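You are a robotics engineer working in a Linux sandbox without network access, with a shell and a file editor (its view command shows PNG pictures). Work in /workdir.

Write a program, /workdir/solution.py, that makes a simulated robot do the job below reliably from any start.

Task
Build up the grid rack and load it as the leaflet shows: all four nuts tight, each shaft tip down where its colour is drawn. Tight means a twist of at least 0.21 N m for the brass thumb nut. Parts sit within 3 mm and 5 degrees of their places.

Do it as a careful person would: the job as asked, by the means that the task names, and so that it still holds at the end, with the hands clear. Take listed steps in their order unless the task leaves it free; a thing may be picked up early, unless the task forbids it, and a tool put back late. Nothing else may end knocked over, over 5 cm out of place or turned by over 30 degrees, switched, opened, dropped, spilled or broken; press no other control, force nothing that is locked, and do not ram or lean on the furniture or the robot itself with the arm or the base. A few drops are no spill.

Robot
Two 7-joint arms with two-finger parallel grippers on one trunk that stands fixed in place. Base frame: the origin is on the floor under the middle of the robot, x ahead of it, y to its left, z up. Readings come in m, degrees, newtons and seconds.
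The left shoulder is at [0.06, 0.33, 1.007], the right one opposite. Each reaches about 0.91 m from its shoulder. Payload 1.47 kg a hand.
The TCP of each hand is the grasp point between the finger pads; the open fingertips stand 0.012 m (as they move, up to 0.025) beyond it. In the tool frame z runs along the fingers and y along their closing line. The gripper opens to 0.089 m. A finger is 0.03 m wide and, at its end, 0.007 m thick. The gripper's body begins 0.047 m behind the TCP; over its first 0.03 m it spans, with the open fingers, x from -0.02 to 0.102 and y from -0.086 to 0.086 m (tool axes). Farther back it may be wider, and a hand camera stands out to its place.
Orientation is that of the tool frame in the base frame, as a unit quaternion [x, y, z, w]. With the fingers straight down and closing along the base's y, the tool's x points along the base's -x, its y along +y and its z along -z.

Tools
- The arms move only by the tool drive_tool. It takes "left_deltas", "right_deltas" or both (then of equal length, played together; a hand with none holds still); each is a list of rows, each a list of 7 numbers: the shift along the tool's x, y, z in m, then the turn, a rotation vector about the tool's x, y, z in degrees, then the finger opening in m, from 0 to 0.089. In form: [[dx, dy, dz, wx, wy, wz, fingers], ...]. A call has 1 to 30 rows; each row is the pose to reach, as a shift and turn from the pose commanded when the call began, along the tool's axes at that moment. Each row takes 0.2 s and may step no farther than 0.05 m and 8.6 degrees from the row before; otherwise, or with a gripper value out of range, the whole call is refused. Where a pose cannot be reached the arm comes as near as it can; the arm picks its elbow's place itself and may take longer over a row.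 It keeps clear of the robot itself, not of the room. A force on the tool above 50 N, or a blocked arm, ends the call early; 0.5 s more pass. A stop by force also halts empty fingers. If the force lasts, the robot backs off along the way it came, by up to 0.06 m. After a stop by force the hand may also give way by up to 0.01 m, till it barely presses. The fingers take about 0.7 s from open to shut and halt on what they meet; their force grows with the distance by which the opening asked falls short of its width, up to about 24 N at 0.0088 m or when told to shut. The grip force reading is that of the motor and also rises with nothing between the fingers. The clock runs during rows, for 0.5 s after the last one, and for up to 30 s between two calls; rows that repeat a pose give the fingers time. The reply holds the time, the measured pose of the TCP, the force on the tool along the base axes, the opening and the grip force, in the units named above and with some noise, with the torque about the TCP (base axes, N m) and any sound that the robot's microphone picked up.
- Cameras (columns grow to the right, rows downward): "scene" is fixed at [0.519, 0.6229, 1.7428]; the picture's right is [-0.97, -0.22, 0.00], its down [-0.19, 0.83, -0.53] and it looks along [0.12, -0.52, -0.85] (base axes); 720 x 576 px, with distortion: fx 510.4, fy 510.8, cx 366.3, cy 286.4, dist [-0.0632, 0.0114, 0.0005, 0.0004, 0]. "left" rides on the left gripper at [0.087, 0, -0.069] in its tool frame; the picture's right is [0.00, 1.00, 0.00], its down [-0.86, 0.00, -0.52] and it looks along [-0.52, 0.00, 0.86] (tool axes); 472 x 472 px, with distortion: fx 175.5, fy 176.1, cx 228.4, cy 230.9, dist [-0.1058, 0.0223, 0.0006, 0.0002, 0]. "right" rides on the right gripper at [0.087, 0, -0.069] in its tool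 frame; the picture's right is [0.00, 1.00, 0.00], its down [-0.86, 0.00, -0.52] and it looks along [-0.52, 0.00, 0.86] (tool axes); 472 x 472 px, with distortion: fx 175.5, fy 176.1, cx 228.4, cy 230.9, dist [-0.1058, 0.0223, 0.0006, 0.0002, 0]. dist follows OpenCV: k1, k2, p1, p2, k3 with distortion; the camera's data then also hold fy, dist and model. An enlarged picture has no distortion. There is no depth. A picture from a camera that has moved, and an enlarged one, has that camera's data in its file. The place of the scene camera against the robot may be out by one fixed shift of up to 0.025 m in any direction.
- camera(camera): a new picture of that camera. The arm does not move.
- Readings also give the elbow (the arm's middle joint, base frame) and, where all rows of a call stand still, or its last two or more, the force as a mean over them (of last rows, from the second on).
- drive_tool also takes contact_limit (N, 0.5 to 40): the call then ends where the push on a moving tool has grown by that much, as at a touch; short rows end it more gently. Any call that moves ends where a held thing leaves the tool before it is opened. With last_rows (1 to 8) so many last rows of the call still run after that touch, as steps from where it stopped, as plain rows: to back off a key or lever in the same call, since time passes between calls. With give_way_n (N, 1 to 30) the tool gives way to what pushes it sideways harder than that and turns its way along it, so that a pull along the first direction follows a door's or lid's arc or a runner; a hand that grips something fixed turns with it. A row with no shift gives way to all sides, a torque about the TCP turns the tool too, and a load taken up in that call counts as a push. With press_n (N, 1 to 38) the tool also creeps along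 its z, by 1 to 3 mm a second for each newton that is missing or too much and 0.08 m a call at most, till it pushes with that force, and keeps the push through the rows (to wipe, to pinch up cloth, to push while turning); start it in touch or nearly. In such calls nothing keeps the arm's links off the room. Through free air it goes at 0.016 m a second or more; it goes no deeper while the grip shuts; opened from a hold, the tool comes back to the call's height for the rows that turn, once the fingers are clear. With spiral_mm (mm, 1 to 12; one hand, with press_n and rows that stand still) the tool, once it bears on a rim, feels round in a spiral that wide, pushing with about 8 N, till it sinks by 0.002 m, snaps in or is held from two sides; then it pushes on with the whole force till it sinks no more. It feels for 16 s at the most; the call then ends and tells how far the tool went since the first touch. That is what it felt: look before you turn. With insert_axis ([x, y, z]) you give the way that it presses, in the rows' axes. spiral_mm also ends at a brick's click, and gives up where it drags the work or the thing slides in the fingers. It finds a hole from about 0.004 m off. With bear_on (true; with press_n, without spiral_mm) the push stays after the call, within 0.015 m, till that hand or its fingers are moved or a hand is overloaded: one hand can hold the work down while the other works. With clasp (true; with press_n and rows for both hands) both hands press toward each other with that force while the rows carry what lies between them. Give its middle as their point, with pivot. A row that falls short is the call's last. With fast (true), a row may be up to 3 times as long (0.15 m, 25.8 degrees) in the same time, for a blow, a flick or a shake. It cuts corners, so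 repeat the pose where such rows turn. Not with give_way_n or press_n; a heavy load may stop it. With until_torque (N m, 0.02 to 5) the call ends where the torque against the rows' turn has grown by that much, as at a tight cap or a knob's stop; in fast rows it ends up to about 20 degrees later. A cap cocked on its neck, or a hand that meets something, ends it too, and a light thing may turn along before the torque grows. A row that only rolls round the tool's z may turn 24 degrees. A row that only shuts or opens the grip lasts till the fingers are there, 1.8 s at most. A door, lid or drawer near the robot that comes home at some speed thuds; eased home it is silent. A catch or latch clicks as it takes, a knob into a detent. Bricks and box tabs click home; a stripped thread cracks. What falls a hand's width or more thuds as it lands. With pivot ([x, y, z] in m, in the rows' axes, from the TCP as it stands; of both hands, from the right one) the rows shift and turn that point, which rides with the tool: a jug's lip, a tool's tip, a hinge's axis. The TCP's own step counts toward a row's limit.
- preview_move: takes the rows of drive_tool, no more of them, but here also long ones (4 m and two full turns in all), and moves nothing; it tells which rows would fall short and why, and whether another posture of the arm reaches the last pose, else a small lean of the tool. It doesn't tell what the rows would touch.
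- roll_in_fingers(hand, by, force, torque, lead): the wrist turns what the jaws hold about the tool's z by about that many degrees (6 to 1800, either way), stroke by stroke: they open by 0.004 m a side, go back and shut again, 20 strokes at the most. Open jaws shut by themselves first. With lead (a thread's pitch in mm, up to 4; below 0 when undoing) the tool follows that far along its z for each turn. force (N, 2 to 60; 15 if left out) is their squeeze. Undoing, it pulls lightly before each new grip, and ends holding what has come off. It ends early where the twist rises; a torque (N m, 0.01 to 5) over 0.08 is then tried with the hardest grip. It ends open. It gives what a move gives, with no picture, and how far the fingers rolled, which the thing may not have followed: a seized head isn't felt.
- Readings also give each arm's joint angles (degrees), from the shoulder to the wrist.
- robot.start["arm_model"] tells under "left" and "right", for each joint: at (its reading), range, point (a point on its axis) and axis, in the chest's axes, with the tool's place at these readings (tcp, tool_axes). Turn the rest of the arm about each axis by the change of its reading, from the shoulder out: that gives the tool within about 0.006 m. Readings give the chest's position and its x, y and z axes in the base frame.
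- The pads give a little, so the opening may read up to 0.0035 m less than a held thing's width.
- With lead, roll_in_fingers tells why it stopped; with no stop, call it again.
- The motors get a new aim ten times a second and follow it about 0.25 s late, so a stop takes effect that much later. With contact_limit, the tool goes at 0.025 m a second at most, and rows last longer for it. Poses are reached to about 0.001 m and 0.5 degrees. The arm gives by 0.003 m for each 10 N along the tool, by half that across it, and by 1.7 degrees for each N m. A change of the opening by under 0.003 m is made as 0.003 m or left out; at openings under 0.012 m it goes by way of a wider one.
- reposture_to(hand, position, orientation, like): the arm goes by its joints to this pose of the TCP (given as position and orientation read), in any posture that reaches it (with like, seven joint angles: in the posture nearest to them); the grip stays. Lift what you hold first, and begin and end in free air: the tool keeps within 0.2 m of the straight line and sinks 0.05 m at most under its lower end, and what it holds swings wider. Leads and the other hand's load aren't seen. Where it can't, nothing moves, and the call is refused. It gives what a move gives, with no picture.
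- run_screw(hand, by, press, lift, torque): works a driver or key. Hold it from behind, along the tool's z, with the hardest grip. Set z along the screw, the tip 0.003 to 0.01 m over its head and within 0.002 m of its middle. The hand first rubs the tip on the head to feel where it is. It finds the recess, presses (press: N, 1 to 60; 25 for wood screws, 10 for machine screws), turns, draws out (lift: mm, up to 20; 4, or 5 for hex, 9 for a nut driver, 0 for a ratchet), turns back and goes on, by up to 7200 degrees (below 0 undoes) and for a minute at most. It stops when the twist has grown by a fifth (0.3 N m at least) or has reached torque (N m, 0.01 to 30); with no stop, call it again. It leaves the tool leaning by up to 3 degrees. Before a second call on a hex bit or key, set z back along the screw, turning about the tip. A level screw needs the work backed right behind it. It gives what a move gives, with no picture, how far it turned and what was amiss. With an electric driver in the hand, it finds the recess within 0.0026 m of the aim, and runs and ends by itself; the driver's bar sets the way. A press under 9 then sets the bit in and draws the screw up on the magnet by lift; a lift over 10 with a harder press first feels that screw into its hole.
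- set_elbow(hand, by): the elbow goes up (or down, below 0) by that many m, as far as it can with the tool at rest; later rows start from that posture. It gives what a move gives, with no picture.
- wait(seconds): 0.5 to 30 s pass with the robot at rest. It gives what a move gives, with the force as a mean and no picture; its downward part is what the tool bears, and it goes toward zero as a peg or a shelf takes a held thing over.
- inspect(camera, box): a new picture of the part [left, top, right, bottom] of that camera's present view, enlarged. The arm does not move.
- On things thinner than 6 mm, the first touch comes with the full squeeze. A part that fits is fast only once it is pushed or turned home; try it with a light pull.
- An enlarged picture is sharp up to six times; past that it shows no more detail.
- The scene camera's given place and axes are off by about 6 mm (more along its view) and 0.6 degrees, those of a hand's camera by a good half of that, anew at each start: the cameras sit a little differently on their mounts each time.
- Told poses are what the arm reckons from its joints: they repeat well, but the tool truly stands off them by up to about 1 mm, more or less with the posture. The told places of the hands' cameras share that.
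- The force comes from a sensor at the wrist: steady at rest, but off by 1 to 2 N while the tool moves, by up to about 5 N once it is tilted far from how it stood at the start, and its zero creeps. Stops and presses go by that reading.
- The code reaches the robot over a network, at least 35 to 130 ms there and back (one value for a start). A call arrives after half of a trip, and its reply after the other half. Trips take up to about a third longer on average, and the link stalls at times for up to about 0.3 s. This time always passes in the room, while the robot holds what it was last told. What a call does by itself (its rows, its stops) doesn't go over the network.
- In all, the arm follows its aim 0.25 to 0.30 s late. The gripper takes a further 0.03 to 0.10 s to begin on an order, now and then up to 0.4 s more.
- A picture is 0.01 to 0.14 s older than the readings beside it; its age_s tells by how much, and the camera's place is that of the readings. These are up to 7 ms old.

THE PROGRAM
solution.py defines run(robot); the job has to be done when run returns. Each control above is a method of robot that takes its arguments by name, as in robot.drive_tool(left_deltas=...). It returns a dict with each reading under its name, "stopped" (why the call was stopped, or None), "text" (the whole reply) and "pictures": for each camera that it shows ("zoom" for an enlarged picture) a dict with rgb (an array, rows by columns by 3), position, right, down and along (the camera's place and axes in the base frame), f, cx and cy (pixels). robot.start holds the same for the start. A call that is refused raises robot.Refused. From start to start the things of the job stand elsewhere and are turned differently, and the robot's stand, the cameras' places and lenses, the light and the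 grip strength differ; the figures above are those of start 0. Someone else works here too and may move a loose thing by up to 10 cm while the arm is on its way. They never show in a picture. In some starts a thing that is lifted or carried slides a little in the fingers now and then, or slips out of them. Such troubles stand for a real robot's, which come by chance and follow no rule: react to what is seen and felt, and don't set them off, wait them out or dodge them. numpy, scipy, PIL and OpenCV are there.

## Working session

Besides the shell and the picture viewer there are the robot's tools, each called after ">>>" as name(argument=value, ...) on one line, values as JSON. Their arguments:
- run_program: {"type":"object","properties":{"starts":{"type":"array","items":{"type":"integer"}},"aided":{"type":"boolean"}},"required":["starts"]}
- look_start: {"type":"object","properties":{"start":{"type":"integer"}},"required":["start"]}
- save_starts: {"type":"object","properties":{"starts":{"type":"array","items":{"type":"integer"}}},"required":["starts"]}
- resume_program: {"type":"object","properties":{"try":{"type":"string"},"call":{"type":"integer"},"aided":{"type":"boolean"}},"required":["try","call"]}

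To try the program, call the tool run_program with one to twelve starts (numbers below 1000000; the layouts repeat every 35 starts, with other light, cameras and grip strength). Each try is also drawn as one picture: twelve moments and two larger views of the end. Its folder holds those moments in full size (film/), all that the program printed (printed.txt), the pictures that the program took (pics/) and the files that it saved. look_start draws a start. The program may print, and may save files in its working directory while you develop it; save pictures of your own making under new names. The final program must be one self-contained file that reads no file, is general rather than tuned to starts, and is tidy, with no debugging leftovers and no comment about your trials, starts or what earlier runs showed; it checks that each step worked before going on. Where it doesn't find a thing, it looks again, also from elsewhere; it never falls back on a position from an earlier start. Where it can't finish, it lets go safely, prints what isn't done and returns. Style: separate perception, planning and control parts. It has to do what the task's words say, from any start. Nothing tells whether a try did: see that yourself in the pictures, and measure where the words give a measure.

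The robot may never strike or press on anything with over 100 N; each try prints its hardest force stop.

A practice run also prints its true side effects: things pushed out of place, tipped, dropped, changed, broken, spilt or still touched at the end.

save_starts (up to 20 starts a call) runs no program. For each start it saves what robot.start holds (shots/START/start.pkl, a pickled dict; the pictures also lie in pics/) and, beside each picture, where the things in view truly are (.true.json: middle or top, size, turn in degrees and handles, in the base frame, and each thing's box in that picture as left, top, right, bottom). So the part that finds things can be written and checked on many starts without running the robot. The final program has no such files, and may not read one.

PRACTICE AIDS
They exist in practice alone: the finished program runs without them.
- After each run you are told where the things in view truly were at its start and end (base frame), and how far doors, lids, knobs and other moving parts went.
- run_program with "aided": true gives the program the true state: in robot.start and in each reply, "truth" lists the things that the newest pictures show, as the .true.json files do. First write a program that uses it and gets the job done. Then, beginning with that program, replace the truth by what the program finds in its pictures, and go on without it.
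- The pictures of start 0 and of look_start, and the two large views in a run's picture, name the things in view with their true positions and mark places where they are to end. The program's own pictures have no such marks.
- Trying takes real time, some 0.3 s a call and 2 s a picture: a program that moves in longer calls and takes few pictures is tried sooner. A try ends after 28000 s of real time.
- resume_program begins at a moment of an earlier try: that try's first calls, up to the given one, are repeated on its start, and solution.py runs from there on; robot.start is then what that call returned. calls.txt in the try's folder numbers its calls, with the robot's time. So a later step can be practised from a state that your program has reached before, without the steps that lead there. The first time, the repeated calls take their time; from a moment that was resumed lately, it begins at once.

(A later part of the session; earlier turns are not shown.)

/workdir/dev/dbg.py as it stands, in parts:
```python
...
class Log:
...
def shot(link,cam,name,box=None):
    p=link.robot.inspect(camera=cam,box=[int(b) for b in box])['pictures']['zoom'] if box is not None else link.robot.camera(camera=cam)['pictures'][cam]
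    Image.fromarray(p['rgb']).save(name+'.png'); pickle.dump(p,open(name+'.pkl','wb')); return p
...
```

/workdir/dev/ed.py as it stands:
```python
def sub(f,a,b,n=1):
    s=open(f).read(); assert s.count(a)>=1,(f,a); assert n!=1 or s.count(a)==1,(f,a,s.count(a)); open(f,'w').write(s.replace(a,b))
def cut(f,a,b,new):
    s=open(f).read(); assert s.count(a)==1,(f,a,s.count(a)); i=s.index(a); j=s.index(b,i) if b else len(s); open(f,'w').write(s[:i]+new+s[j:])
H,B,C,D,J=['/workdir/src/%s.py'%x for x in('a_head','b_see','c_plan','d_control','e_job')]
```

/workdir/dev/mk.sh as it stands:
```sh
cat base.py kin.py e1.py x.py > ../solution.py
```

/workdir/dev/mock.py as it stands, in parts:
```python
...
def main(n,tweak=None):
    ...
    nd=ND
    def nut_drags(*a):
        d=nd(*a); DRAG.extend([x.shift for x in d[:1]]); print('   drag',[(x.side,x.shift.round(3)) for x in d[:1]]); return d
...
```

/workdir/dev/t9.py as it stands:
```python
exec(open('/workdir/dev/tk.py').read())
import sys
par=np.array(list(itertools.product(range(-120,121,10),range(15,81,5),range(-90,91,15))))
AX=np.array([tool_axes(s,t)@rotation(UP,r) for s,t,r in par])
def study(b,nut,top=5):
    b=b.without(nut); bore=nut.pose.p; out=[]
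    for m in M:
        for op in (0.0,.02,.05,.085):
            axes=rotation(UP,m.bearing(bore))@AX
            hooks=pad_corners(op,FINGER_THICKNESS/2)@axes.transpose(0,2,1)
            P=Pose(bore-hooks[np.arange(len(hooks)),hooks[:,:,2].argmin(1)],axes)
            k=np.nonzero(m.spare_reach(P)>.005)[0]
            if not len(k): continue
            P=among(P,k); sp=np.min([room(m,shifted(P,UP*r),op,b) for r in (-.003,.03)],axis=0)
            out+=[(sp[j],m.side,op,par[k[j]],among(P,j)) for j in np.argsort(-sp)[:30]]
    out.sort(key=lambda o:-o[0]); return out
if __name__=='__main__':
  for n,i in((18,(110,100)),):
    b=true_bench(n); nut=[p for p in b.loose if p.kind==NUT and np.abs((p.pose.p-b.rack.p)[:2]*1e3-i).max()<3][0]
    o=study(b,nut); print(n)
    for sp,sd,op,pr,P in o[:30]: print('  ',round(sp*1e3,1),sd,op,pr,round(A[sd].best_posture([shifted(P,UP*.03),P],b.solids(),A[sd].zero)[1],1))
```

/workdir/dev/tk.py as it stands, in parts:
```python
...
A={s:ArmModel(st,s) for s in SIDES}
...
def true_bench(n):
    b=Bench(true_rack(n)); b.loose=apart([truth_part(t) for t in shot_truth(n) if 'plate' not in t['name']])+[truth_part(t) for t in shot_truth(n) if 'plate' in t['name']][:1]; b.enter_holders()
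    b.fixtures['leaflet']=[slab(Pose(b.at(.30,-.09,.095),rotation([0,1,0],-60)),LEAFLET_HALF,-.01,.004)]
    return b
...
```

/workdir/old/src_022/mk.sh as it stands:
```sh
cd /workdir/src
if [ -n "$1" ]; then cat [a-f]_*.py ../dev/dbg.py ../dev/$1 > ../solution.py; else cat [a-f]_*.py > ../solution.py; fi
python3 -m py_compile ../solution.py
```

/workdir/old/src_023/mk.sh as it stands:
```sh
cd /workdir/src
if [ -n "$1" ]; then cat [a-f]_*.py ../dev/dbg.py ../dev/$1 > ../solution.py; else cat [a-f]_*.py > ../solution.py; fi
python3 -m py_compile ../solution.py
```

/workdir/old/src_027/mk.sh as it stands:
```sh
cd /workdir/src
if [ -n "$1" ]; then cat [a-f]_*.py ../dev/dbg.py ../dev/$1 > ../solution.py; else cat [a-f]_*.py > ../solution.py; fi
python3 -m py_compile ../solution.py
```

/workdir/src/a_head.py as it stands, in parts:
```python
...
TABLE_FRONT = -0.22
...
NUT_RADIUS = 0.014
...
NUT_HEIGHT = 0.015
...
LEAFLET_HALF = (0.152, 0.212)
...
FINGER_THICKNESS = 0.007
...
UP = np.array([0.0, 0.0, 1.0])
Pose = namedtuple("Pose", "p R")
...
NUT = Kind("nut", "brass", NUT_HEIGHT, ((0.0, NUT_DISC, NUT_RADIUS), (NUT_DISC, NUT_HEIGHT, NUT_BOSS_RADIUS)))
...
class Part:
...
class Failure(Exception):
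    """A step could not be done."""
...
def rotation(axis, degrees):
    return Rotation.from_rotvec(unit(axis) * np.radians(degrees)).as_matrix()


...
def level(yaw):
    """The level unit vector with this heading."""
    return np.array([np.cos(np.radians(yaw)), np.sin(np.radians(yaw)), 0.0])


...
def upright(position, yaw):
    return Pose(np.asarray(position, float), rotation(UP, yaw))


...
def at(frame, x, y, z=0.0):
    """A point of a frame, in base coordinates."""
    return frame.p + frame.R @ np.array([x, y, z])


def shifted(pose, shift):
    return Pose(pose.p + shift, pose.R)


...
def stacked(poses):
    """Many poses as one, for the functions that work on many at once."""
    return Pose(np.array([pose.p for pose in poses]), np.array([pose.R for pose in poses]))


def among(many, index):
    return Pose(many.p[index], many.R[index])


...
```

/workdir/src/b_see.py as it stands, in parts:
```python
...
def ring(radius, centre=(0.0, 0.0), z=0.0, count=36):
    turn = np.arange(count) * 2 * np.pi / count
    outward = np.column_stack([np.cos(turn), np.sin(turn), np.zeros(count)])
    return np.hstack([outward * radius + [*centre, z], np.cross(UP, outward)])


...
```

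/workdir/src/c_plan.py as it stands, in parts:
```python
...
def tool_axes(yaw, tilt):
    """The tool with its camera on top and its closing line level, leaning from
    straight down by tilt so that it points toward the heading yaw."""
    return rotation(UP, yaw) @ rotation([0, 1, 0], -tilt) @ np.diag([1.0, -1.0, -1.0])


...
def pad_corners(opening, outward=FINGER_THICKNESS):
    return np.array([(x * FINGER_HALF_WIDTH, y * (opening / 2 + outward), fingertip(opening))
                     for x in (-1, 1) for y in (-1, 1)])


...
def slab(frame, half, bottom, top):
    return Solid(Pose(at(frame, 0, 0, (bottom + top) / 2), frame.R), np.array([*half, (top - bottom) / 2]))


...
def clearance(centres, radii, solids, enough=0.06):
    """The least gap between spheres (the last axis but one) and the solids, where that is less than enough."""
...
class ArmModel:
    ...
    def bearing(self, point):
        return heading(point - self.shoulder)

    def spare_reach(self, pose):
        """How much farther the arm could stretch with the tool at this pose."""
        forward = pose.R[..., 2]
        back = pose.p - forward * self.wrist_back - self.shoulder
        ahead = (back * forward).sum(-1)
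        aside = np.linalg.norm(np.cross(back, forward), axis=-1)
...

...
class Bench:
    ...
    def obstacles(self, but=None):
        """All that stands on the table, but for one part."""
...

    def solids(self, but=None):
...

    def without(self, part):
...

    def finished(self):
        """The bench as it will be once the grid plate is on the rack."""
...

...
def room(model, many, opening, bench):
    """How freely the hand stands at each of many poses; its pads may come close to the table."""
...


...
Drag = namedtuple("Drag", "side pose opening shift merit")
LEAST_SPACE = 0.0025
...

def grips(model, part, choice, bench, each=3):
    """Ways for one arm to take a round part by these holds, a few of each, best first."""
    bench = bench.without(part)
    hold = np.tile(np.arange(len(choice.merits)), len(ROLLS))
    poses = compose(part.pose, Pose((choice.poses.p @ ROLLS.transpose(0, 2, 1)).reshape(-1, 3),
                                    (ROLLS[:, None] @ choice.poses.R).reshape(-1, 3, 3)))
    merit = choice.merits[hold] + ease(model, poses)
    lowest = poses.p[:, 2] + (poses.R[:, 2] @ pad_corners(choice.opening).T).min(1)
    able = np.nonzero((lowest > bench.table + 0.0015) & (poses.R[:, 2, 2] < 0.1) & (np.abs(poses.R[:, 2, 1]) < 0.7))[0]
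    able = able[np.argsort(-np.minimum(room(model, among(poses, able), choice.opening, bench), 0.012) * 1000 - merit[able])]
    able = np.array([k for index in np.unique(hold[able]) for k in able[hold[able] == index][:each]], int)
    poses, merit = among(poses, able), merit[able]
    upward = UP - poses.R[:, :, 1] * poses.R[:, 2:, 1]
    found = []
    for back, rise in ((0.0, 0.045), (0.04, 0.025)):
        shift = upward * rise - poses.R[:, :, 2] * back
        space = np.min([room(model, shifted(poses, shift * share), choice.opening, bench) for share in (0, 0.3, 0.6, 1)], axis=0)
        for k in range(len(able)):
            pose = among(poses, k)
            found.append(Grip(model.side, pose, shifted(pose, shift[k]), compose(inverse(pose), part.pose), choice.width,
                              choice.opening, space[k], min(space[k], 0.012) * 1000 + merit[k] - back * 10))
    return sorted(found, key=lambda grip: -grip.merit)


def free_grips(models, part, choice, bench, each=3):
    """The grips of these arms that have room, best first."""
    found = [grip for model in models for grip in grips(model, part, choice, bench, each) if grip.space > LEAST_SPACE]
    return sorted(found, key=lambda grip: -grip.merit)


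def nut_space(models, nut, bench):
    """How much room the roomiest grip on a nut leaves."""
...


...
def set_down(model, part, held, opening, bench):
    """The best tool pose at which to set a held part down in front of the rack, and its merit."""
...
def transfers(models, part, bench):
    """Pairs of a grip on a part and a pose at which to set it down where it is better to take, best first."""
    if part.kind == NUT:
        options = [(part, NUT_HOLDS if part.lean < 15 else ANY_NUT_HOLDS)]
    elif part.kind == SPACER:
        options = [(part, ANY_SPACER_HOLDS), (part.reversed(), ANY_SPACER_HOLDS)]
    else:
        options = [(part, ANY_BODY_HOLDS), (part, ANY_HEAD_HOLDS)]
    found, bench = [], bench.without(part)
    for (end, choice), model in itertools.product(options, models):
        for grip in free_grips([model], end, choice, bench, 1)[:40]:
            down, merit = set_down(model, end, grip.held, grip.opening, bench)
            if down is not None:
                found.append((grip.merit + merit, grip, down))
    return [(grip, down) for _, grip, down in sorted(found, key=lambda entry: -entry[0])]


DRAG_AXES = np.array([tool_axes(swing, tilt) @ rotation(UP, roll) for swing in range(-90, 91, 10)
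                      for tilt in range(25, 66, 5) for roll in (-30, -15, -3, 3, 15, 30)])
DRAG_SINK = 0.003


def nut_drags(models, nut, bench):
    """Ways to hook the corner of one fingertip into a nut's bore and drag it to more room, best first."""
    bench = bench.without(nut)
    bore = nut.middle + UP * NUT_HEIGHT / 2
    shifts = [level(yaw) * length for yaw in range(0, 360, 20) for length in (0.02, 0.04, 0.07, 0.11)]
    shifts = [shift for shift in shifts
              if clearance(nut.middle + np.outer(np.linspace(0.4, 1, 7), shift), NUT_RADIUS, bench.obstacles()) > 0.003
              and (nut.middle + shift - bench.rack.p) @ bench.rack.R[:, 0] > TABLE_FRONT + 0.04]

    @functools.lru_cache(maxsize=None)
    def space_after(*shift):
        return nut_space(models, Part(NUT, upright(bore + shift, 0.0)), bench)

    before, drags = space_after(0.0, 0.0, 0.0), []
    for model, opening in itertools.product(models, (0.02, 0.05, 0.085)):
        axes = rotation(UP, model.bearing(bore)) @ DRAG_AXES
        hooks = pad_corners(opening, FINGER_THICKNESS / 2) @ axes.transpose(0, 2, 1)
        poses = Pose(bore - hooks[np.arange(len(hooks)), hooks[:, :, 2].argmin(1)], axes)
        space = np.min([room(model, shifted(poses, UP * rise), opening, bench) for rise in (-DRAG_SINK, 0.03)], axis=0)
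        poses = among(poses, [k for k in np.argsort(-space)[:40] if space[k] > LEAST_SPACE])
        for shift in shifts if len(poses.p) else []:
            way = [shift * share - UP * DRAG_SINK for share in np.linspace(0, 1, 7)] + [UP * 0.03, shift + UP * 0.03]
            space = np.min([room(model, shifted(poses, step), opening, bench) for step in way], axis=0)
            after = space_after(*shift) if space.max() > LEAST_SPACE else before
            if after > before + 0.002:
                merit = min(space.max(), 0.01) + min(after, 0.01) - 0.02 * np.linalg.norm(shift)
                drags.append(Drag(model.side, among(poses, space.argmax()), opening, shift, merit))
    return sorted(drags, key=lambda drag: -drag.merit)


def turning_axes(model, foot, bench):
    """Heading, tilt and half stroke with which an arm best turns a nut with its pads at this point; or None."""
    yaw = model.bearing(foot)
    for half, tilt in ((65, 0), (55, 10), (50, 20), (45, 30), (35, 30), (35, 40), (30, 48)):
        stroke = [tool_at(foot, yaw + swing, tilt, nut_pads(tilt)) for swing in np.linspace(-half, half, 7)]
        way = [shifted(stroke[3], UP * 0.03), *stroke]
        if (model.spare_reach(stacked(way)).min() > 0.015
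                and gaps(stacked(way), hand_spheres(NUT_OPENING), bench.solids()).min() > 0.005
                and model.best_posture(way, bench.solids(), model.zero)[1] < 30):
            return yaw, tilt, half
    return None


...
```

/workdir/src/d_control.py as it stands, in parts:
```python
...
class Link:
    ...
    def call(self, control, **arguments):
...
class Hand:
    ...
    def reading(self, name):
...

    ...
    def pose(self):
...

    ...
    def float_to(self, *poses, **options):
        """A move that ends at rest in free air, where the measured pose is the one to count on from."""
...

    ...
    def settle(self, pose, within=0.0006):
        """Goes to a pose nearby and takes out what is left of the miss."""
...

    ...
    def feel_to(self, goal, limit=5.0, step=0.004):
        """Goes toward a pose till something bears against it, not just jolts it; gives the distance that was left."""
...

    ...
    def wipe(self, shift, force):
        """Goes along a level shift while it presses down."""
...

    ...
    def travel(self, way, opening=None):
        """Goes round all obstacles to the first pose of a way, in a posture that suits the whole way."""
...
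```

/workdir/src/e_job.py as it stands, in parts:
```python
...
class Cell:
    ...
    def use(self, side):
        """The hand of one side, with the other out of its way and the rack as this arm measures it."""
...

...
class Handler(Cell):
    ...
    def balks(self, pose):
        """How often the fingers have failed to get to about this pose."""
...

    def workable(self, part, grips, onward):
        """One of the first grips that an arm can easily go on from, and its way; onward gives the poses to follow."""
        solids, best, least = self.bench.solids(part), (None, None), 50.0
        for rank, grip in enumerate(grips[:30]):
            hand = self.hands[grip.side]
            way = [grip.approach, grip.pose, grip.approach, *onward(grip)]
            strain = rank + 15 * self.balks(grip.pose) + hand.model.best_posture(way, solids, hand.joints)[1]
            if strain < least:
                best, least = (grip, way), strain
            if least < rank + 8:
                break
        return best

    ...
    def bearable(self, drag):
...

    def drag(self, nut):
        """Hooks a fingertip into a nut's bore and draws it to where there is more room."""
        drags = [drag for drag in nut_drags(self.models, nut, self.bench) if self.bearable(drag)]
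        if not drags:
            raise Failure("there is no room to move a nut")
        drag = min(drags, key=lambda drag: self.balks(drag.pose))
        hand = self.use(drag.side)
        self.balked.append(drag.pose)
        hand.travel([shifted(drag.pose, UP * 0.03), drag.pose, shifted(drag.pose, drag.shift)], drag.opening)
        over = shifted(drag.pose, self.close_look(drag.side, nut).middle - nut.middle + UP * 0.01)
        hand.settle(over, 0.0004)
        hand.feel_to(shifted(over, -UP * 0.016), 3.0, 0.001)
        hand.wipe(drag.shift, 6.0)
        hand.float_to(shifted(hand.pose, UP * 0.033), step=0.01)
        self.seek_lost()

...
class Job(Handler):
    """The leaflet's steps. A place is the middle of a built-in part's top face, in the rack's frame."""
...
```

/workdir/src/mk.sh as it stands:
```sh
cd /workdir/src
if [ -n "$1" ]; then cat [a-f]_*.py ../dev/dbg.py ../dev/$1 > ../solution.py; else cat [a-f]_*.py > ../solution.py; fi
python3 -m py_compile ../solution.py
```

```bash
cd /workdir; for s in 4 12; do grep -n -A22 "== drag" runs/027_start$s/log.txt | cut -c1-330 | grep -v "^.*inspect" | head -18; done
```

```text
61:== drag [nut[830.1, 102.0, 746.5] ax[0.0, 0.0, 1.0]]
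62-#46 t94 drive_tool {'left_deltas': 18} p[0.833, 0.1144, 0.8117] q[14, 67, 7, 46, -20, 45, 28] F[0.0, -0.2, 0.0] T[0.03, -0.02, 0.02] w0.0197 g0.1 
64-   T thumb nut [0.83, 0.102, 0.748] yaw 55.0 tilt 3 [0.739, 0.757]
65->> refit [nut[830.1, 102.0, 746.5] ax[0.0, 0.0, 1.0]] -> nut[830.6,103.1,746.5] ax[0.0,0.0,1.0] 0.1s
66-#48 t95 drive_tool {'left_deltas': 5} p[0.8332, 0.1164, 0.7932] q[14, 69, 6, 46, -21, 43, 28] F[0.2, 0.0, -0.2] T[0.0, 0.01, -0.01] w0.0197 g0.1 
67-#49 t97 drive_tool {'left_deltas': 4} p[0.8332, 0.1164, 0.7932] q[14, 69, 6, 46, -21, 43, 28] F[0.1, 0.0, -0.3] T[0.01, -0.01, 0.01] w0.0197 g0.1 
68-#50 t98 drive_tool {'left_deltas': 4} p[0.8341, 0.1159, 0.7936] q[14, 70, 6, 45, -20, 43, 28] F[0.0, 0.2, -0.2] T[-0.02, -0.01, -0.01] w0.0197 g0.0 
69-#51 t102 drive_tool {'left_deltas': 17, 'contact_limit': 3.0} p[0.8341, 0.1157, 0.7828] q[14, 71, 6, 44, -20, 43, 28] F[-0.4, 0.1, 0.7] T[-0.03, 0.0, -0.01] w0.0197 g0.0 stopped in row 16 (left hand): CONTACT
70-#52 t104 drive_tool {'left_deltas': 9, 'press_n': 6.0, 'insert_axis': [-0.4220205335096396, 0.0219790843027394, 0.9063198051181779]} p[0.8446, 0.1306, 0.7819] q[13, 73, 7, 40, -20, 44, 26] F[-0.3, -1.9, 4.7] T[-0.13, 0.01, 0.01] w0.0201 g0.6 
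71-#53 t106 drive_tool {'left_deltas': 7} p[0.8443, 0.1325, 0.8091] q[13, 71, 7, 41, -19, 46, 25] F[0.2, 0.0, -0.2] T[-0.01, 0.01, 0.0] w0.0197 g0.0 
72-== seek [nut [830.1, 102.0, 746.5]]
73-#54 t107 drive_tool {'left_deltas': 1} p[0.8401, 0.1364, 0.8344] q[13, 66, 7, 44, -19, 47, 25] F[0.1, 0.0, -1.7] T[0.01, -0.05, 0.01] w0.0197 g0.1 
74-#55 t110 drive_tool {'left_deltas': 10} p[0.7445, 0.1263, 1.0333] q[6, 35, 17, 65, -12, 61, 6] F[-0.1, 0.0, -0.4] T[0.0, -0.04, 0.0] w0.0884 g0.1 
76-#57 t113 drive_tool {'left_deltas': 11} p[0.68, 0.0021, 0.9769] q[43, 37, -6, 74, -44, 62, 91] F[0.1, 0.1, 0.0] T[-0.02, -0.01, 0.01] w0.0884 g0.0 
78-#59 t115 drive_tool {'left_deltas': 7} p[0.6806, 0.0033, 1.0793] q[43, 36, -5, 61, -40, 73, 81] F[0.1, -0.3, -0.3] T[0.04, -0.03, 0.05] w0.0884 g0.1 
79-#60 t119 reposture_to {'hand': 'left'} p[0.7578, 0.268, 1.0795] q[-19, 37, 20, 62, 30, 70, -77] F[-0.4, -0.1, -0.4] T[-0.01, -0.06, 0.02] w0.0884 g0.1 
80-#61 t121 drive_tool {'left_deltas': 6} p[0.7586, 0.2676, 0.9774] q[-18, 38, 19, 74, 35, 59, -88] F[-0.2, 0.0, -0.4] T[-0.01, -0.05, -0.01] w0.0884 g0.0 
82->> measure  -> nut[829.9,112.6,747.1] ax[0.064,0.007,0.998] 2.0s
63:== drag [nut[867.7, 201.8, 746.9] ax[0.0, 0.0, 1.0]]
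64-#48 t105 drive_tool {'left_deltas': 17} p[0.8883, 0.2427, 0.8054] q[-1, 71, 12, 47, -1, 29, -21] F[0.8, -0.1, 0.7] T[0.06, 0.12, -0.02] w0.0848 g0.1 
66-   T thumb nut [0.867, 0.199, 0.747] yaw -29.0 tilt 0 [0.74, 0.755]
67->> refit [nut[867.7, 201.8, 746.9] ax[0.0, 0.0, 1.0]] -> nut[866.8,198.0,746.9] ax[0.0,0.0,1.0] 0.1s
68-#50 t107 drive_tool {'left_deltas': 5} p[0.8874, 0.2389, 0.7853] q[0, 73, 12, 47, -2, 27, -22] F[0.8, -0.3, 0.9] T[0.1, 0.13, -0.01] w0.0848 g0.1 
69-#51 t108 drive_tool {'left_deltas': 4} p[0.8874, 0.2388, 0.7854] q[0, 73, 12, 47, -2, 27, -21] F[0.8, -0.2, 0.8] T[0.07, 0.12, -0.02] w0.0848 g0.1 
70-#52 t112 drive_tool {'left_deltas': 16, 'contact_limit': 3.0} p[0.8883, 0.2388, 0.7738] q[0, 75, 12, 46, -1, 26, -21] F[1.1, 0.0, 1.6] T[0.08, 0.15, 0.01] w0.0848 g0.0 stopped in row 16 (left hand): CONTACT
71-#53 t115 drive_tool {'left_deltas': 12, 'press_n': 6.0, 'insert_axis': [-0.5731905239590803, 0.0309120069975563, 0.8188388553719816]} p[0.8819, 0.2753, 0.7716] q[-5, 72, 14, 52, -1, 24, -25] F[2.3, -1.6, 5.2] T[-0.14, 0.23, 0.04] w0.0857 g1.8 
72-#54 t117 drive_tool {'left_deltas': 7} p[0.8814, 0.2773, 0.8003] q[-5, 68, 14, 54, -1, 25, -25] F[0.8, -0.3, 0.8] T[0.08, 0.13, -0.01] w0.0848 g0.1 
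73-== seek [nut [867.7, 201.8, 746.9]]
74-#55 t119 drive_tool {'left_deltas': 1} p[0.8813, 0.2774, 0.8297] q[-5, 64, 14, 55, -1, 28, -24] F[0.7, -0.4, 0.6] T[0.09, 0.1, 0.0] w0.0848 g0.0 
75-#56 t122 drive_tool {'left_deltas': 11} p[0.7803, 0.2171, 1.0333] q[5, 39, 6, 58, -4, 63, 1] F[0.5, -0.2, 0.5] T[0.06, 0.07, 0.0] w0.0887 g0.2 
77-#58 t126 drive_tool {'left_deltas': 11} p[0.7316, 0.0836, 0.9793] q[43, 41, -19, 70, -33, 59, 85] F[0.6, -0.2, 0.9] T[0.01, 0.1, 0.02] w0.0887 g0.1 
79-#60 t128 drive_tool {'left_deltas': 7} p[0.7309, 0.0833, 1.0796] q[42, 41, -18, 55, -30, 72, 76] F[0.6, -0.4, 0.7] T[0.04, 0.08, 0.03] w0.0887 g0.1 
80-#61 t132 reposture_to {'hand': 'left'} p[0.7747, 0.3567, 1.0797] q[-25, 42, 21, 54, 28, 72, -75] F[0.7, -0.5, 0.5] T[0.12, 0.07, -0.02] w0.0887 g0.1 
81-#62 t134 drive_tool {'left_deltas': 6} p[0.7747, 0.3568, 0.9783] q[-25, 41, 19, 70, 33, 59, -85] F[0.6, -0.1, 0.7] T[0.08, 0.07, -0.04] w0.0887 g0.1 
83->> measure  -> nut[860.1,235.4,745.8] ax[-0.078,0.02,0.997] 2.0s
84->> examine  -> nut[860.1,235.4,745.8] ax[-0.078,0.02,0.997] 2.9s
```

```bash
cd /workdir; cat > /tmp/e.py <<'E'
exec(open('/workdir/dev/ed.py').read())
sub(C,"for tilt in range(25, 66, 5) for roll in (-30, -15, -3, 3, 15, 30)])","for tilt in range(25, 66, 5) for roll in (-87, -75, -60, -45, -30, -15, -3, 3, 15, 30, 45, 60, 75, 87)])")
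E
python3 /tmp/e.py; cat > dev/t8.py <<'E'
exec(open('/workdir/dev/tk.py').read())
for n in (18,):
    b=true_bench(n); f=b.finished()
    for nut in b.loose:
        if nut.kind==NUT and nut.pose.p[0]>b.rack.p[0]:
            print(n,b.rack.p,(nut.pose.p-b.rack.p).round(3),'space now %.1f fin %.1f'%(nut_space(M,nut,b)*1e3,nut_space(M,nut,f)*1e3))
            if nut_space(M,nut,f)<.004:
                t0=time.time(); T=transfers(M,nut,b); D=nut_drags(M,nut,b); print('   transfers',len(T),'drags',len(D),time.time()-t0)
                for d in D[:8]: print((d.side,d.opening,d.shift.round(3),round(d.merit,4)),d.pose.R[:,1].round(2),d.pose.R[:,2].round(2))
E
python3 dev/t8.py
```

```text
18 [0.72 0.03 0.78] [ 0.11   0.1   -0.025] space now -10.5 fin -15.4
   transfers 0 drags 0 13.779733419418335
18 [0.72 0.03 0.78] [ 0.076 -0.294 -0.026] space now 15.0 fin 15.0
```

```bash
cd /workdir; cat > dev/t10.py <<'E'
exec(open('/workdir/dev/t9.py').read().split("if __name__")[0])
b=true_bench(18); nut=[p for p in b.loose if p.kind==NUT and np.abs((p.pose.p-b.rack.p)[:2]*1e3-(110,100)).max()<3][0]
o=study(b,nut); b2=b.without(nut); m=A['left']
for L in (.02,.04,.07,.11):
  for yaw in list(range(-100,101,20)):
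    sh=level(yaw)*L
    free=clearance(nut.middle + np.outer(np.linspace(0.4, 1, 7), sh), NUT_RADIUS, b2.obstacles())
    sp=[min(room(m,stacked([shifted(P,sh*s-UP*.003) for s in np.linspace(0,1,7)]+[shifted(P,sh+UP*.03)]),op,b2)) for _,sd,op,pr,P in o[:20]]
    k=int(np.argmax(sp))
    print(L,yaw,'free %.0f'%(free*1e3),'way %.1f'%(sp[k]*1e3),o[k][2:4],'after %.1f'%(nut_space(M,Part(NUT,shifted(nut.pose,sh)),b2)*1e3))
E
python3 dev/t10.py
```

```text
0.02 -100 free 3 way -1.1 (0.085, array([70, 45, 15])) after -7.9
0.02 -80 free 7 way 0.2 (0.02, array([-50,  55, -90])) after -6.7
0.02 -60 free 10 way 2.6 (0.02, array([-50,  50, -90])) after -3.6
0.02 -40 free 12 way 1.8 (0.02, array([-50,  55, -90])) after -3.5
0.02 -20 free 14 way 0.4 (0.05, array([-50,  65, -90])) after -5.7
0.02 0 free 14 way 0.4 (0.05, array([-50,  65, -90])) after -7.8
0.02 20 free 14 way -0.4 (0.085, array([-60,  70, -30])) after -7.8
0.02 40 free 12 way 2.0 (0.085, array([-50,  70, -30])) after -5.5
0.02 60 free 10 way 1.1 (0.085, array([-50,  70, -30])) after -5.8
0.02 80 free 7 way 1.1 (0.0, array([-50,  40, -75])) after -8.2
0.02 100 free 3 way 4.1 (0.085, array([-60,  75, -45])) after -8.1
0.04 -100 free -1 way -5.0 (0.085, array([10, 25,  0])) after -6.5
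0.04 -80 free 9 way -7.8 (0.02, array([-50,  50, -90])) after -0.3
0.04 -60 free 14 way -1.4 (0.02, array([-50,  60, -75])) after 1.0
0.04 -40 free 18 way -7.8 (0.02, array([-50,  60, -75])) after 1.8
0.04 -20 free 21 way -13.9 (0.02, array([-50,  60, -75])) after -4.7
0.04 0 free 22 way -10.3 (0.085, array([-60,  70, -30])) after -5.7
0.04 20 free 21 way -8.0 (0.085, array([-60,  70, -30])) after -3.6
0.04 40 free 18 way -1.5 (0.085, array([-50,  70, -30])) after 1.0
0.04 60 free 14 way -0.8 (0.085, array([-50,  70, -30])) after -0.8
0.04 80 free 9 way -0.2 (0.0, array([-50,  40, -75])) after -4.5
0.04 100 free -0 way 3.1 (0.05, array([-50,  45, -90])) after -6.0
0.07 -100 free -6 way -11.4 (0.085, array([10, 25,  0])) after -7.7
0.07 -80 free 11 way -15.0 (0.05, array([-50,  65, -90])) after 5.8
0.07 -60 free 20 way -21.9 (0.02, array([-50,  60, -75])) after 7.8
0.07 -40 free 27 way -25.7 (0.085, array([-60,  70, -30])) after 1.2
0.07 -20 free 31 way -24.4 (0.085, array([-50,  70, -30])) after -3.9
0.07 0 free 27 way -11.6 (0.085, array([-50,  70, -30])) after -2.8
0.07 20 free 31 way -10.8 (0.085, array([-50,  70, -30])) after 7.2
0.07 40 free 27 way -12.1 (0.085, array([-50,  70, -30])) after 8.3
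0.07 60 free 20 way -7.5 (0.085, array([-60,  70, -30])) after 15.0
0.07 80 free 11 way -0.8 (0.085, array([-60,  70, -30])) after 14.9
0.07 100 free -0 way 0.9 (0.0, array([-50,  40, -75])) after 3.9
0.11 -100 free -13 way -16.3 (0.085, array([-50,  70, -30])) after -14.6
0.11 -80 free 14 way -28.5 (0.085, array([-50,  70, -30])) after 4.9
0.11 -60 free 28 way -33.2 (0.085, array([-60,  70, -30])) after -0.4
0.11 -40 free 12 way -31.9 (0.085, array([-50,  70, -30])) after -11.8
0.11 -20 free -6 way -46.1 (0.085, array([-50,  70, -30])) after -17.1
0.11 0 free -12 way -49.5 (0.085, array([-50,  70, -30])) after -13.1
0.11 20 free 3 way -42.0 (0.085, array([-50,  70, -30])) after -0.6
0.11 40 free 40 way -24.0 (0.085, array([-50,  70, -30])) after 12.2
0.11 60 free 28 way -5.5 (0.085, array([-50,  70, -30])) after 15.0
0.11 80 free 15 way -0.8 (0.085, array([-60,  70, -30])) after 13.3
0.11 100 free -0 way -5.0 (0.085, array([-50,  70, -30])) after -0.8
```

```bash
cd /workdir; cat > dev/x_fr.py <<'E'
def run(robot):
    import os
    R=Log(robot); cell=Job(R); b=cell.bench; b.rack=upright([.72,.03,.78],0); b.fixtures={'leaflet':[slab(Pose(b.at(.30,-.09,.095),rotation([0,1,0],-60)),LEAFLET_HALF,-.01,.004)],
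      'x':[slab(upright([.73,.36,.74],0),(.15,.1),0,.03)]}
    h=cell.use('left'); m=h.model
    T=lambda:[t['centre'] for t in cell.link.call('camera',camera='left')['truth'] if 'nut' in t['name'] and t['centre'][0]>.8 and t['centre'][1]>-.1]
    bore=np.array([.83,.13,.755])
    for op,sh in ((.02,level(-60)*.02),(.02,level(60)*.02),(.02,level(-30)*.02)):
        axes=rotation(UP,m.bearing(bore))@tool_axes(-50,45)@rotation(UP,-90)
        c=pad_corners(op,FINGER_THICKNESS/2)@axes.T; c=c[np.argsort(c[:,2])[:2]]; c=c[np.argsort(c[:,0])]
        P=Pose(bore-(c[0]*.75+c[1]*.25),axes)
        print('room',room(m,stacked([P,shifted(P,sh)]),op,b))
        h.travel([shifted(P,UP*.03),P,shifted(P,sh)],op); print(T())
        over=shifted(P,UP*.01); h.settle(over,.0004); print('left',h.feel_to(shifted(over,-UP*.016),3.,.001))
        h.wipe(sh,6.); print(h.reading('ft_force')); h.float_to(shifted(h.pose,UP*.033),step=.01); t=T(); print(t)
        shot(cell.link,'left','l%d'%R.n)
        if t: bore=np.array([*t[0][:2],.755])
E
sh src/mk.sh x_fr.py
```

```text
(no output)
```

>>> run_program(starts=[18], aided=true)

```text
start 18: the program ran to its end; ended at 66 s after 33 calls; force stops 0; side effects: none; picture: runs/028_start18/film.png
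truly, at the start (base frame, m): grid plate middle [0.73, 0.36, 0.763], turned -90.0 degrees; tall spacer middle [0.582, 0.437, 0.799], turned -90.0 degrees; tall spacer middle [0.582, 0.372, 0.799], turned -90.0 degrees; tall spacer middle [0.582, 0.307, 0.799], turned -90.0 degrees; tall spacer middle [0.582, 0.242, 0.799], turned -90.0 degrees; red banded shaft middle [0.66, -0.19, 0.78], turned 0.0 degrees; blue banded shaft middle [0.66, -0.248, 0.78], turned 0.0 degrees; blue banded shaft middle [0.66, -0.306, 0.78], turned 0.0 degrees; red banded shaft middle [0.66, -0.364, 0.78], turned 0.0 degrees; blue banded shaft middle [0.66, -0.422, 0.78], turned 0.0 degrees; red banded shaft middle [0.66, -0.48, 0.78], turned 0.0 degrees; brass thumb nut middle [0.568, 0.128, 0.747], turned 133.0 degrees; brass thumb nut middle [0.572, 0.07, 0.747], turned 138.0 degrees; brass thumb nut middle [0.83, 0.13, 0.748], turned -48.0 degrees; brass thumb nut middle [0.796, -0.264, 0.747], turned -98.0 degrees
truly, at the end (base frame, m): grid plate middle [0.73, 0.36, 0.763], turned -90.0 degrees; tall spacer middle [0.582, 0.437, 0.799], turned -90.0 degrees; tall spacer middle [0.582, 0.372, 0.799], turned -90.0 degrees; tall spacer middle [0.582, 0.307, 0.799], turned -90.0 degrees; tall spacer middle [0.582, 0.242, 0.799], turned -90.0 degrees; red banded shaft middle [0.66, -0.19, 0.78], turned 0.0 degrees; blue banded shaft middle [0.66, -0.248, 0.78], turned 0.0 degrees; blue banded shaft middle [0.66, -0.306, 0.78], turned 0.0 degrees; red banded shaft middle [0.66, -0.364, 0.78], turned 0.0 degrees; blue banded shaft middle [0.66, -0.422, 0.78], turned 0.0 degrees; red banded shaft middle [0.66, -0.48, 0.78], turned 0.0 degrees; brass thumb nut middle [0.568, 0.128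, 0.747], turned 133.0 degrees; brass thumb nut middle [0.572, 0.07, 0.747], turned 138.0 degrees; brass thumb nut middle [0.847, 0.121, 0.747], turned -52.0 degrees; brass thumb nut middle [0.796, -0.264, 0.747], turned -98.0 degrees; leaflet middle [1.028, -0.037, 0.873], turned -72.0 degrees
room [-0.0019 -0.0009]
[[0.83, 0.13, 0.748]]
left 0.00998865542023597
[-3.7  4.2  3.9]
[[0.836, 0.115, 0.747]]
room [-0.0016 -0.0027]
[[0.836, 0.115, 0.747]]
left 0.007199353747079936
[-1.8  0.5  2.4]
[[0.844, 0.125, 0.747]]
room [ 0.0007 -0.0173]
[[0.844, 0.125, 0.747]]
left 0.00753813750339516
[-1.4  1.6  3.5]
[[0.847, 0.121, 0.747]]
```

```bash
cd /workdir; cut -c1-260 runs/028_start18/log.txt | head -40; ls runs/028_start18
```

```text
#1 t6 drive_tool {'right_deltas': 26} p[0.38, -0.4702, 1.1168] q[-4, -38, -14, 129, -10, 73, 6] F[0.3, -0.3, 0.2] T[0.04, 0.06, 0.01] w0.0888 g0.0 
#2 t8 drive_tool {'left_deltas': 4} p[0.3698, 0.1291, 1.1153] q[54, -21, -16, 113, -6, 88, -141] F[-0.1, -0.4, 0.0] T[0.06, -0.02, 0.0] w0.0888 g0.1 
#3 t12 reposture_to {'hand': 'left'} p[0.7945, 0.1505, 1.0799] q[-6, 45, 21, 50, 26, 63, 24] F[-0.9, 1.4, 0.3] T[-0.1, -0.08, 0.02] w0.0888 g0.0 
#4 t23 drive_tool {'left_deltas': 30, 'contact_limit': 12.0} p[0.8334, 0.141, 0.8424] q[-4, 66, 22, 51, 28, 45, 10] F[-1.1, 1.4, 0.5] T[-0.1, -0.1, 0.05] w0.0196 g0.0 
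#5 t25 drive_tool {'left_deltas': 7, 'contact_limit': 12.0} p[0.8337, 0.1415, 0.8124] q[-4, 69, 22, 50, 28, 44, 8] F[-1.0, 1.4, 0.2] T[-0.12, -0.09, 0.04] w0.0196 g0.1 
#6 camera {'camera': 'left'}
#7 t27 drive_tool {'left_deltas': 5} p[0.8335, 0.1408, 0.7924] q[-4, 72, 22, 49, 28, 43, 7] F[-0.9, 1.2, 0.4] T[-0.08, -0.08, 0.04] w0.0196 g0.0 
#8 t30 drive_tool {'left_deltas': 17, 'contact_limit': 3.0} p[0.8334, 0.1407, 0.7861] q[-4, 72, 22, 49, 28, 43, 7] F[-0.5, 1.1, 1.2] T[-0.06, -0.05, 0.03] w0.0196 g0.0 stopped in row 10 (left hand): CONTACT
#9 t31 drive_tool {'left_deltas': 10, 'contact_limit': 3.0} p[0.8333, 0.1408, 0.7861] q[-4, 72, 22, 49, 28, 43, 7] F[-0.8, 0.9, 1.1] T[-0.07, -0.05, 0.03] w0.0196 g0.1 stopped in row 4 (left hand): CONTACT
#10 t32 drive_tool {'left_deltas': 10, 'contact_limit': 3.0} p[0.8333, 0.1409, 0.7862] q[-4, 72, 22, 49, 28, 43, 7] F[-1.0, 0.9, 1.1] T[-0.07, -0.05, 0.04] w0.0196 g0.1 stopped in row 3 (left hand): CONTACT
#11 t35 drive_tool {'left_deltas': 9, 'press_n': 6.0, 'insert_axis': [-0.0014095435358210562, -0.7060042035105684, 0.7082062396028632]} p[0.8436, 0.1251, 0.7831] q[0, 78, 22, 38, 27, 46, 10] F[-3.7, 4.2, 3.9] T[-0.27, -0.19, -0.03] w0.0196 g0.1 
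#12 t37 drive_tool {'left_deltas': 7} p[0.8436, 0.1243, 0.8132] q[-1, 74, 22, 41, 27, 47, 11] F[-2.8, 6.2, -2.5] T[-0.53, -0.37, -0.15] w0.0196 g0.1 
#13 camera {'camera': 'left'}
#14 camera {'camera': 'left'}
#15 t40 drive_tool {'left_deltas': 4, 'contact_limit': 12.0} p[0.8392, 0.1241, 0.8129] q[-1, 73, 21, 42, 26, 47, 12] F[-0.9, 1.2, 0.3] T[-0.1, -0.08, 0.04] w0.0196 g0.1 
#16 camera {'camera': 'left'}
#17 t42 drive_tool {'left_deltas': 5} p[0.8394, 0.1256, 0.7921] q[-1, 76, 22, 41, 27, 46, 10] F[-1.0, 1.3, 0.4] T[-0.1, -0.09, 0.06] w0.0196 g0.0 
#18 t45 drive_tool {'left_deltas': 16, 'contact_limit': 3.0} p[0.84, 0.1257, 0.7834] q[-1, 77, 22, 40, 26, 46, 9] F[-1.1, 1.2, 1.2] T[-0.09, -0.11, 0.08] w0.0196 g0.0 stopped in row 13 (left hand): CONTACT
#19 t46 drive_tool {'left_deltas': 8, 'contact_limit': 3.0} p[0.8399, 0.1257, 0.7834] q[-1, 77, 22, 40, 26, 46, 9] F[-1.3, 1.0, 1.5] T[-0.09, -0.08, 0.07] w0.0196 g0.0 stopped in row 4 (left hand): CONTACT
#20 t49 drive_tool {'left_deltas': 9, 'press_n': 6.0, 'insert_axis': [-0.001149352841465877, -0.7072623081332139, 0.7069502857217924]} p[0.8467, 0.1398, 0.7773] q[1, 86, 22, 24, 24, 54, 12] F[-1.8, 0.5, 2.4] T[-0.17, -0.09, 0.07] w0.02 g0.0 left hand out of re
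#21 t51 drive_tool {'left_deltas': 7} p[0.8477, 0.1401, 0.8101] q[-2, 80, 26, 31, 20, 52, 13] F[-1.2, 1.3, 0.3] T[-0.1, -0.11, 0.07] w0.0196 g0.1 
#22 camera {'camera': 'left'}
#23 camera {'camera': 'left'}
#24 t53 drive_tool {'left_deltas': 4, 'contact_limit': 12.0} p[0.8471, 0.1357, 0.8116] q[-3, 76, 26, 38, 21, 48, 13] F[-1.3, 1.4, 0.2] T[-0.12, -0.13, 0.07] w0.0196 g0.0 
#25 camera {'camera': 'left'}
#26 t55 drive_tool {'left_deltas': 5} p[0.8469, 0.1352, 0.7922] q[-2, 79, 26, 36, 21, 47, 12] F[-1.1, 1.1, 0.2] T[-0.1, -0.1, 0.06] w0.0196 g0.1 
#27 t57 drive_tool {'left_deltas': 4} p[0.8474, 0.1361, 0.7925] q[-2, 80, 26, 34, 20, 49, 12] F[-1.0, 1.2, 0.4] T[-0.08, -0.09, 0.06] w0.0196 g0.1 
#28 t58 drive_tool {'left_deltas': 4} p[0.8471, 0.1352, 0.7925] q[-2, 80, 26, 34, 20, 48, 13] F[-1.1, 1.2, 0.2] T[-0.11, -0.11, 0.06] w0.0196 g0.1 
#29 t61 drive_tool {'left_deltas': 17, 'contact_limit': 3.0} p[0.8482, 0.1357, 0.7837] q[-1, 82, 26, 31, 20, 50, 13] F[-1.2, 1.3, 1.3] T[-0.11, -0.13, 0.07] w0.0196 g0.0 stopped in row 13 (left hand): CONTACT
#30 t63 drive_tool {'left_deltas': 8, 'press_n': 6.0, 'insert_axis': [0.0021132694398718933, -0.7057683337902438, 0.7084395479581986]} p[0.8495, 0.1353, 0.7804] q[0, 85, 26, 26, 19, 51, 13] F[-1.4, 1.6, 3.5] T[-0.06, -0.07, 0.06] w0.0196 g0.1 left hand out of 
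#31 t65 drive_tool {'left_deltas': 7} p[0.8495, 0.1341, 0.8114] q[-1, 79, 25, 33, 20, 50, 14] F[-1.2, 1.3, 0.2] T[-0.11, -0.13, 0.07] w0.0196 g0.0 
#32 camera {'camera': 'left'}
#33 camera {'camera': 'left'}
calls.txt
film
film.png
l13.pkl
l13.png
l22.pkl
l22.png
l32.pkl
l32.png
log.txt
pics
printed.txt
solution.py
```

View /workdir/runs/028_start18/film.png

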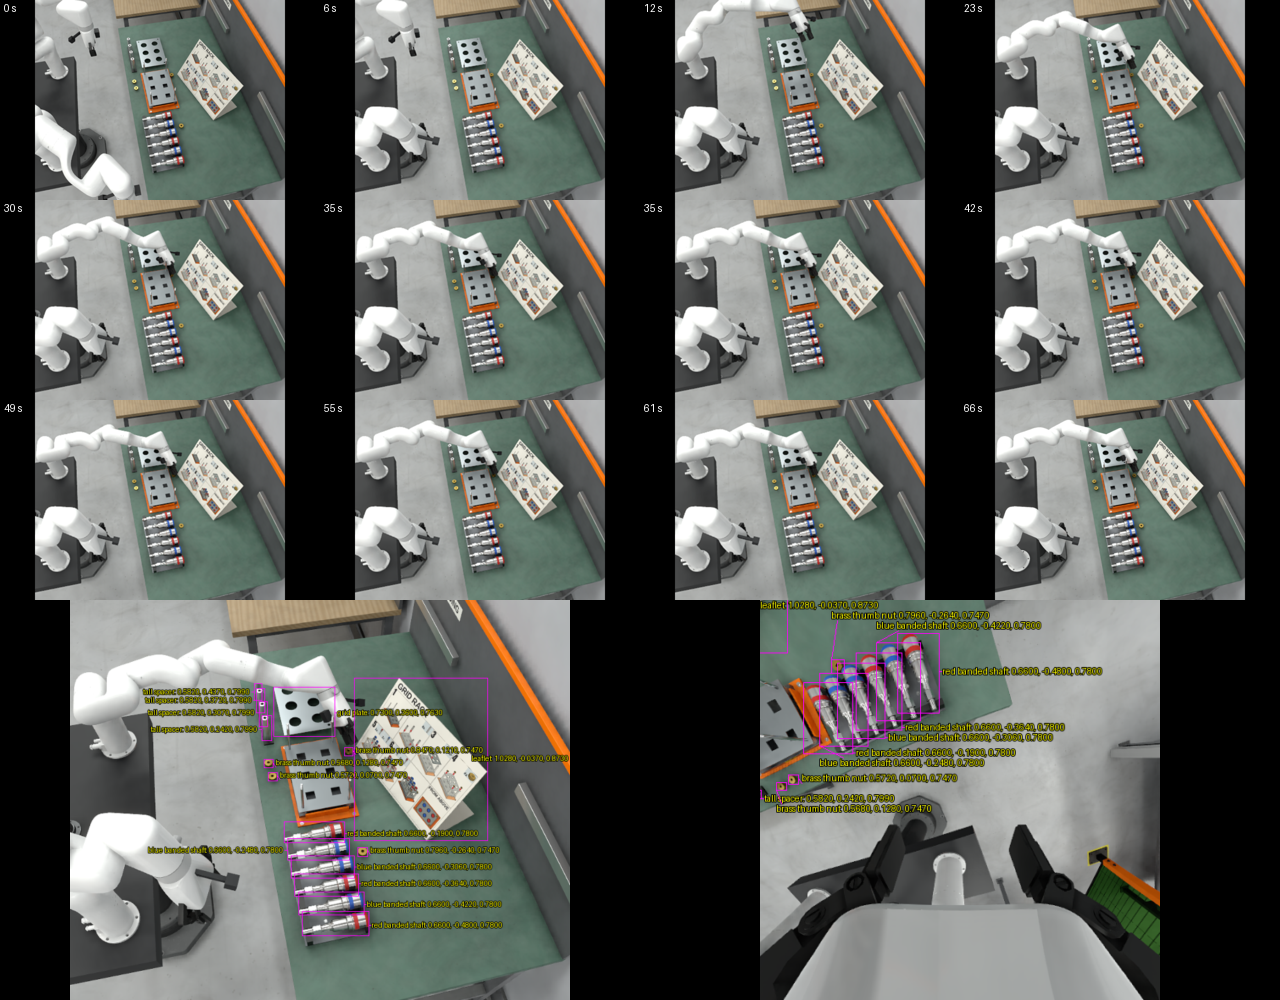

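```bash
cd /workdir; cat > /tmp/e.py <<'E'
exec(open('/workdir/dev/ed.py').read())
cut(C,"DRAG_AXES = ","def turning_axes",'''DRAG_AXES = np.array([tool_axes(swing, tilt) @ rotation(UP, roll) for swing in range(-90, 91, 10)
                      for tilt in range(25, 66, 5) for roll in range(-90, 91, 15)])
DRAG_SINK = 0.003


def nut_touches(model, nut, opening, bench):
    """The roomiest tool poses at which the lowest corner of the fingertips rests near the middle of a nut's face."""
    face = nut.middle + UP * NUT_HEIGHT / 2
    axes = rotation(UP, model.bearing(face)) @ DRAG_AXES
    corners = pad_corners(opening, FINGER_THICKNESS / 2) @ axes.transpose(0, 2, 1)
    poses = Pose(face - corners[np.arange(len(corners)), corners[:, :, 2].argmin(1)], axes)
    for offsets, least in ((np.zeros((1, 3)), -0.005), (np.vstack([np.zeros(3), ring(0.007, count=6)[:, :3]]), LEAST_SPACE)):
        poses = Pose((poses.p + offsets[:, None]).reshape(-1, 3), np.tile(poses.R, (len(offsets), 1, 1)))
        poses = among(poses, model.spare_reach(poses) > 0.0)
        space = np.min([room(model, shifted(poses, UP * rise), opening, bench) for rise in (-DRAG_SINK, 0.03)], axis=0)
        poses = among(poses, [k for k in np.argsort(-space, kind="stable")[:150] if space[k] > least])
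    return poses


def nut_drags(models, nut, bench):
    """Ways to press a fingertip on a nut and draw it to more room, best first."""
    bench = bench.without(nut)
    shifts = [level(yaw) * length for yaw in range(0, 360, 20) for length in (0.02, 0.04, 0.07, 0.11)]
    shifts = [shift for shift in shifts
              if clearance(nut.middle + np.outer(np.linspace(0.4, 1, 7), shift), NUT_RADIUS, bench.obstacles()) > 0.003
              and (nut.middle + shift - bench.rack.p) @ bench.rack.R[:, 0] > TABLE_FRONT + 0.04]

    @functools.lru_cache(maxsize=None)
    def space_after(*shift):
        return nut_space(models, Part(NUT, upright(nut.middle + UP * NUT_HEIGHT / 2 + shift, 0.0)), bench)

    before, drags = space_after(0.0, 0.0, 0.0), []
    for model, opening in itertools.product(models, (0.02, 0.05, 0.085)):
        touches = nut_touches(model, nut, opening, bench)
        for shift in shifts:
            poses, space = touches, np.full(len(touches.p), np.inf)
            for step in [shift + UP * 0.03, *(shift * share - UP * DRAG_SINK for share in np.linspace(1, 0, 7))]:
                space = np.minimum(space, room(model, shifted(poses, step), opening, bench))
                poses, space = among(poses, space > LEAST_SPACE), space[space > LEAST_SPACE]
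            after = space_after(*shift) if len(space) else before
            if after > before + 0.002:
                merit = min(space.max(), 0.01) + min(after, 0.01) - 0.02 * np.linalg.norm(shift)
                drags.append(Drag(model.side, among(poses, space.argmax()), opening, shift, merit))
    return sorted(drags, key=lambda drag: -drag.merit)


''')
sub(C,'''        for grip in free_grips([model], end, choice, bench, 1)[:40]:
            down, merit = set_down(model, end, grip.held, grip.opening, bench)
            if down is not None:''','''        downs = {}
        for grip in free_grips([model], end, choice, bench)[:100]:
            hold = tuple(np.round([*grip.held.p, *grip.held.R[:, 2]], 4))
            down, merit = downs[hold] = downs.get(hold) or set_down(model, end, grip.held, grip.opening, bench)
            if down is not None:''')
sub(C,"def grips(model, part, choice, bench, each=3):","def grips(model, part, choice, bench, each=5):")
sub(C,"def free_grips(models, part, choice, bench, each=3):","def free_grips(models, part, choice, bench):")
sub(C,"for grip in grips(model, part, choice, bench, each) if","for grip in grips(model, part, choice, bench) if")
sub(J,'''        solids, best, least = self.bench.solids(part), (None, None), 50.0
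        for rank, grip in enumerate(grips[:30]):''','''        solids, best, least, rank = self.bench.solids(part), (None, None), 50.0, 0
        for grip in grips[:100]:''')
sub(J,'''            if least < rank + 8:
                break''','''            rank += np.isfinite(strain)
            if least < rank + 7:
                break''')
sub(J,'''        drags = [drag for drag in nut_drags(self.models, nut, self.bench) if self.bearable(drag)]
        if not drags:
            raise Failure("there is no room to move a nut")
        drag = min(drags, key=lambda drag: self.balks(drag.pose))
''','''        drags = sorted(nut_drags(self.models, nut, self.bench), key=lambda drag: self.balks(drag.pose))
        drag = next(filter(self.bearable, drags), None)
        if drag is None:
            raise Failure("there is no room to move a nut")
''')
sub(J,'''"""Hooks a fingertip into a nut's bore and draws it to where there is more room."""''','''"""Presses a fingertip on a nut and draws it to where there is more room."""''')
E
python3 /tmp/e.py; python3 dev/t8.py; sed -i 's/    def nut_drags(\*a):/    J_b=J.bearable\n    def bear(d):\n        r=J_b(d)\n        if r: DRAG.append(d.shift); print("   drag",d.side,d.opening,d.shift.round(3),round(d.merit,4))\n        return r\n    J.bearable=bear\n    def _nut_drags(*a):/; /    global nut_drags/d' dev/mock.py; (python3 dev/mock.py 18 > /tmp/m1 & python3 dev/mock.py 19 > /tmp/m2; wait; cat /tmp/m1 /tmp/m2)
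```

```text
18 [0.72 0.03 0.78] [ 0.11   0.1   -0.025] space now -10.5 fin -15.4
   transfers 0 drags 24 15.711372375488281
('left', 0.085, array([0.012, 0.069, 0.   ]), np.float64(0.0147)) [-0.78 -0.43  0.45] [ 0.24 -0.87 -0.42]
('left', 0.085, array([0.019, 0.108, 0.   ]), np.float64(0.0139)) [-0.78 -0.43  0.45] [ 0.24 -0.87 -0.42]
('left', 0.02, array([0.012, 0.069, 0.   ]), np.float64(0.0134)) [ 0.44 -0.62  0.64] [ 0.37 -0.52 -0.77]
('left', 0.05, array([0.012, 0.069, 0.   ]), np.float64(0.0121)) [ 0.41 -0.58  0.71] [ 0.41 -0.58 -0.71]
('left', 0.02, array([0.019, 0.108, 0.   ]), np.float64(0.0117)) [ 0.44 -0.62  0.64] [ 0.37 -0.52 -0.77]
('left', 0.05, array([0.019, 0.108, 0.   ]), np.float64(0.0113)) [ 0.41 -0.58  0.71] [ 0.41 -0.58 -0.71]
('left', 0.05, array([0.02 , 0.035, 0.   ]), np.float64(0.0025)) [ 0.41 -0.58  0.71] [ 0.41 -0.58 -0.71]
('left', 0.085, array([0.007, 0.039, 0.   ]), np.float64(0.0022)) [-0.78 -0.43  0.45] [ 0.24 -0.87 -0.42]
18 [0.72 0.03 0.78] [ 0.076 -0.294 -0.026] space now 15.0 fin 15.0
start 18 [0.72 0.03 0.78]
   drag left 0.085 [0.012 0.069 0.   ] 0.0147
   found nut [ 0.122  0.169 -0.025] lean 3
   done t=937 repostures 22 flipped ['fit_spacer_1'] picks lllllrlllrrrrrr cpu 49
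start 19 [0.72 0.08 0.78]
   found nut [-0.145  0.128 -0.025] lean 0
   done t=976 repostures 30 flipped ['move_the_nuts_out_from_behind_the_rack'] picks llllllrlllrrrrrr cpu 35
```

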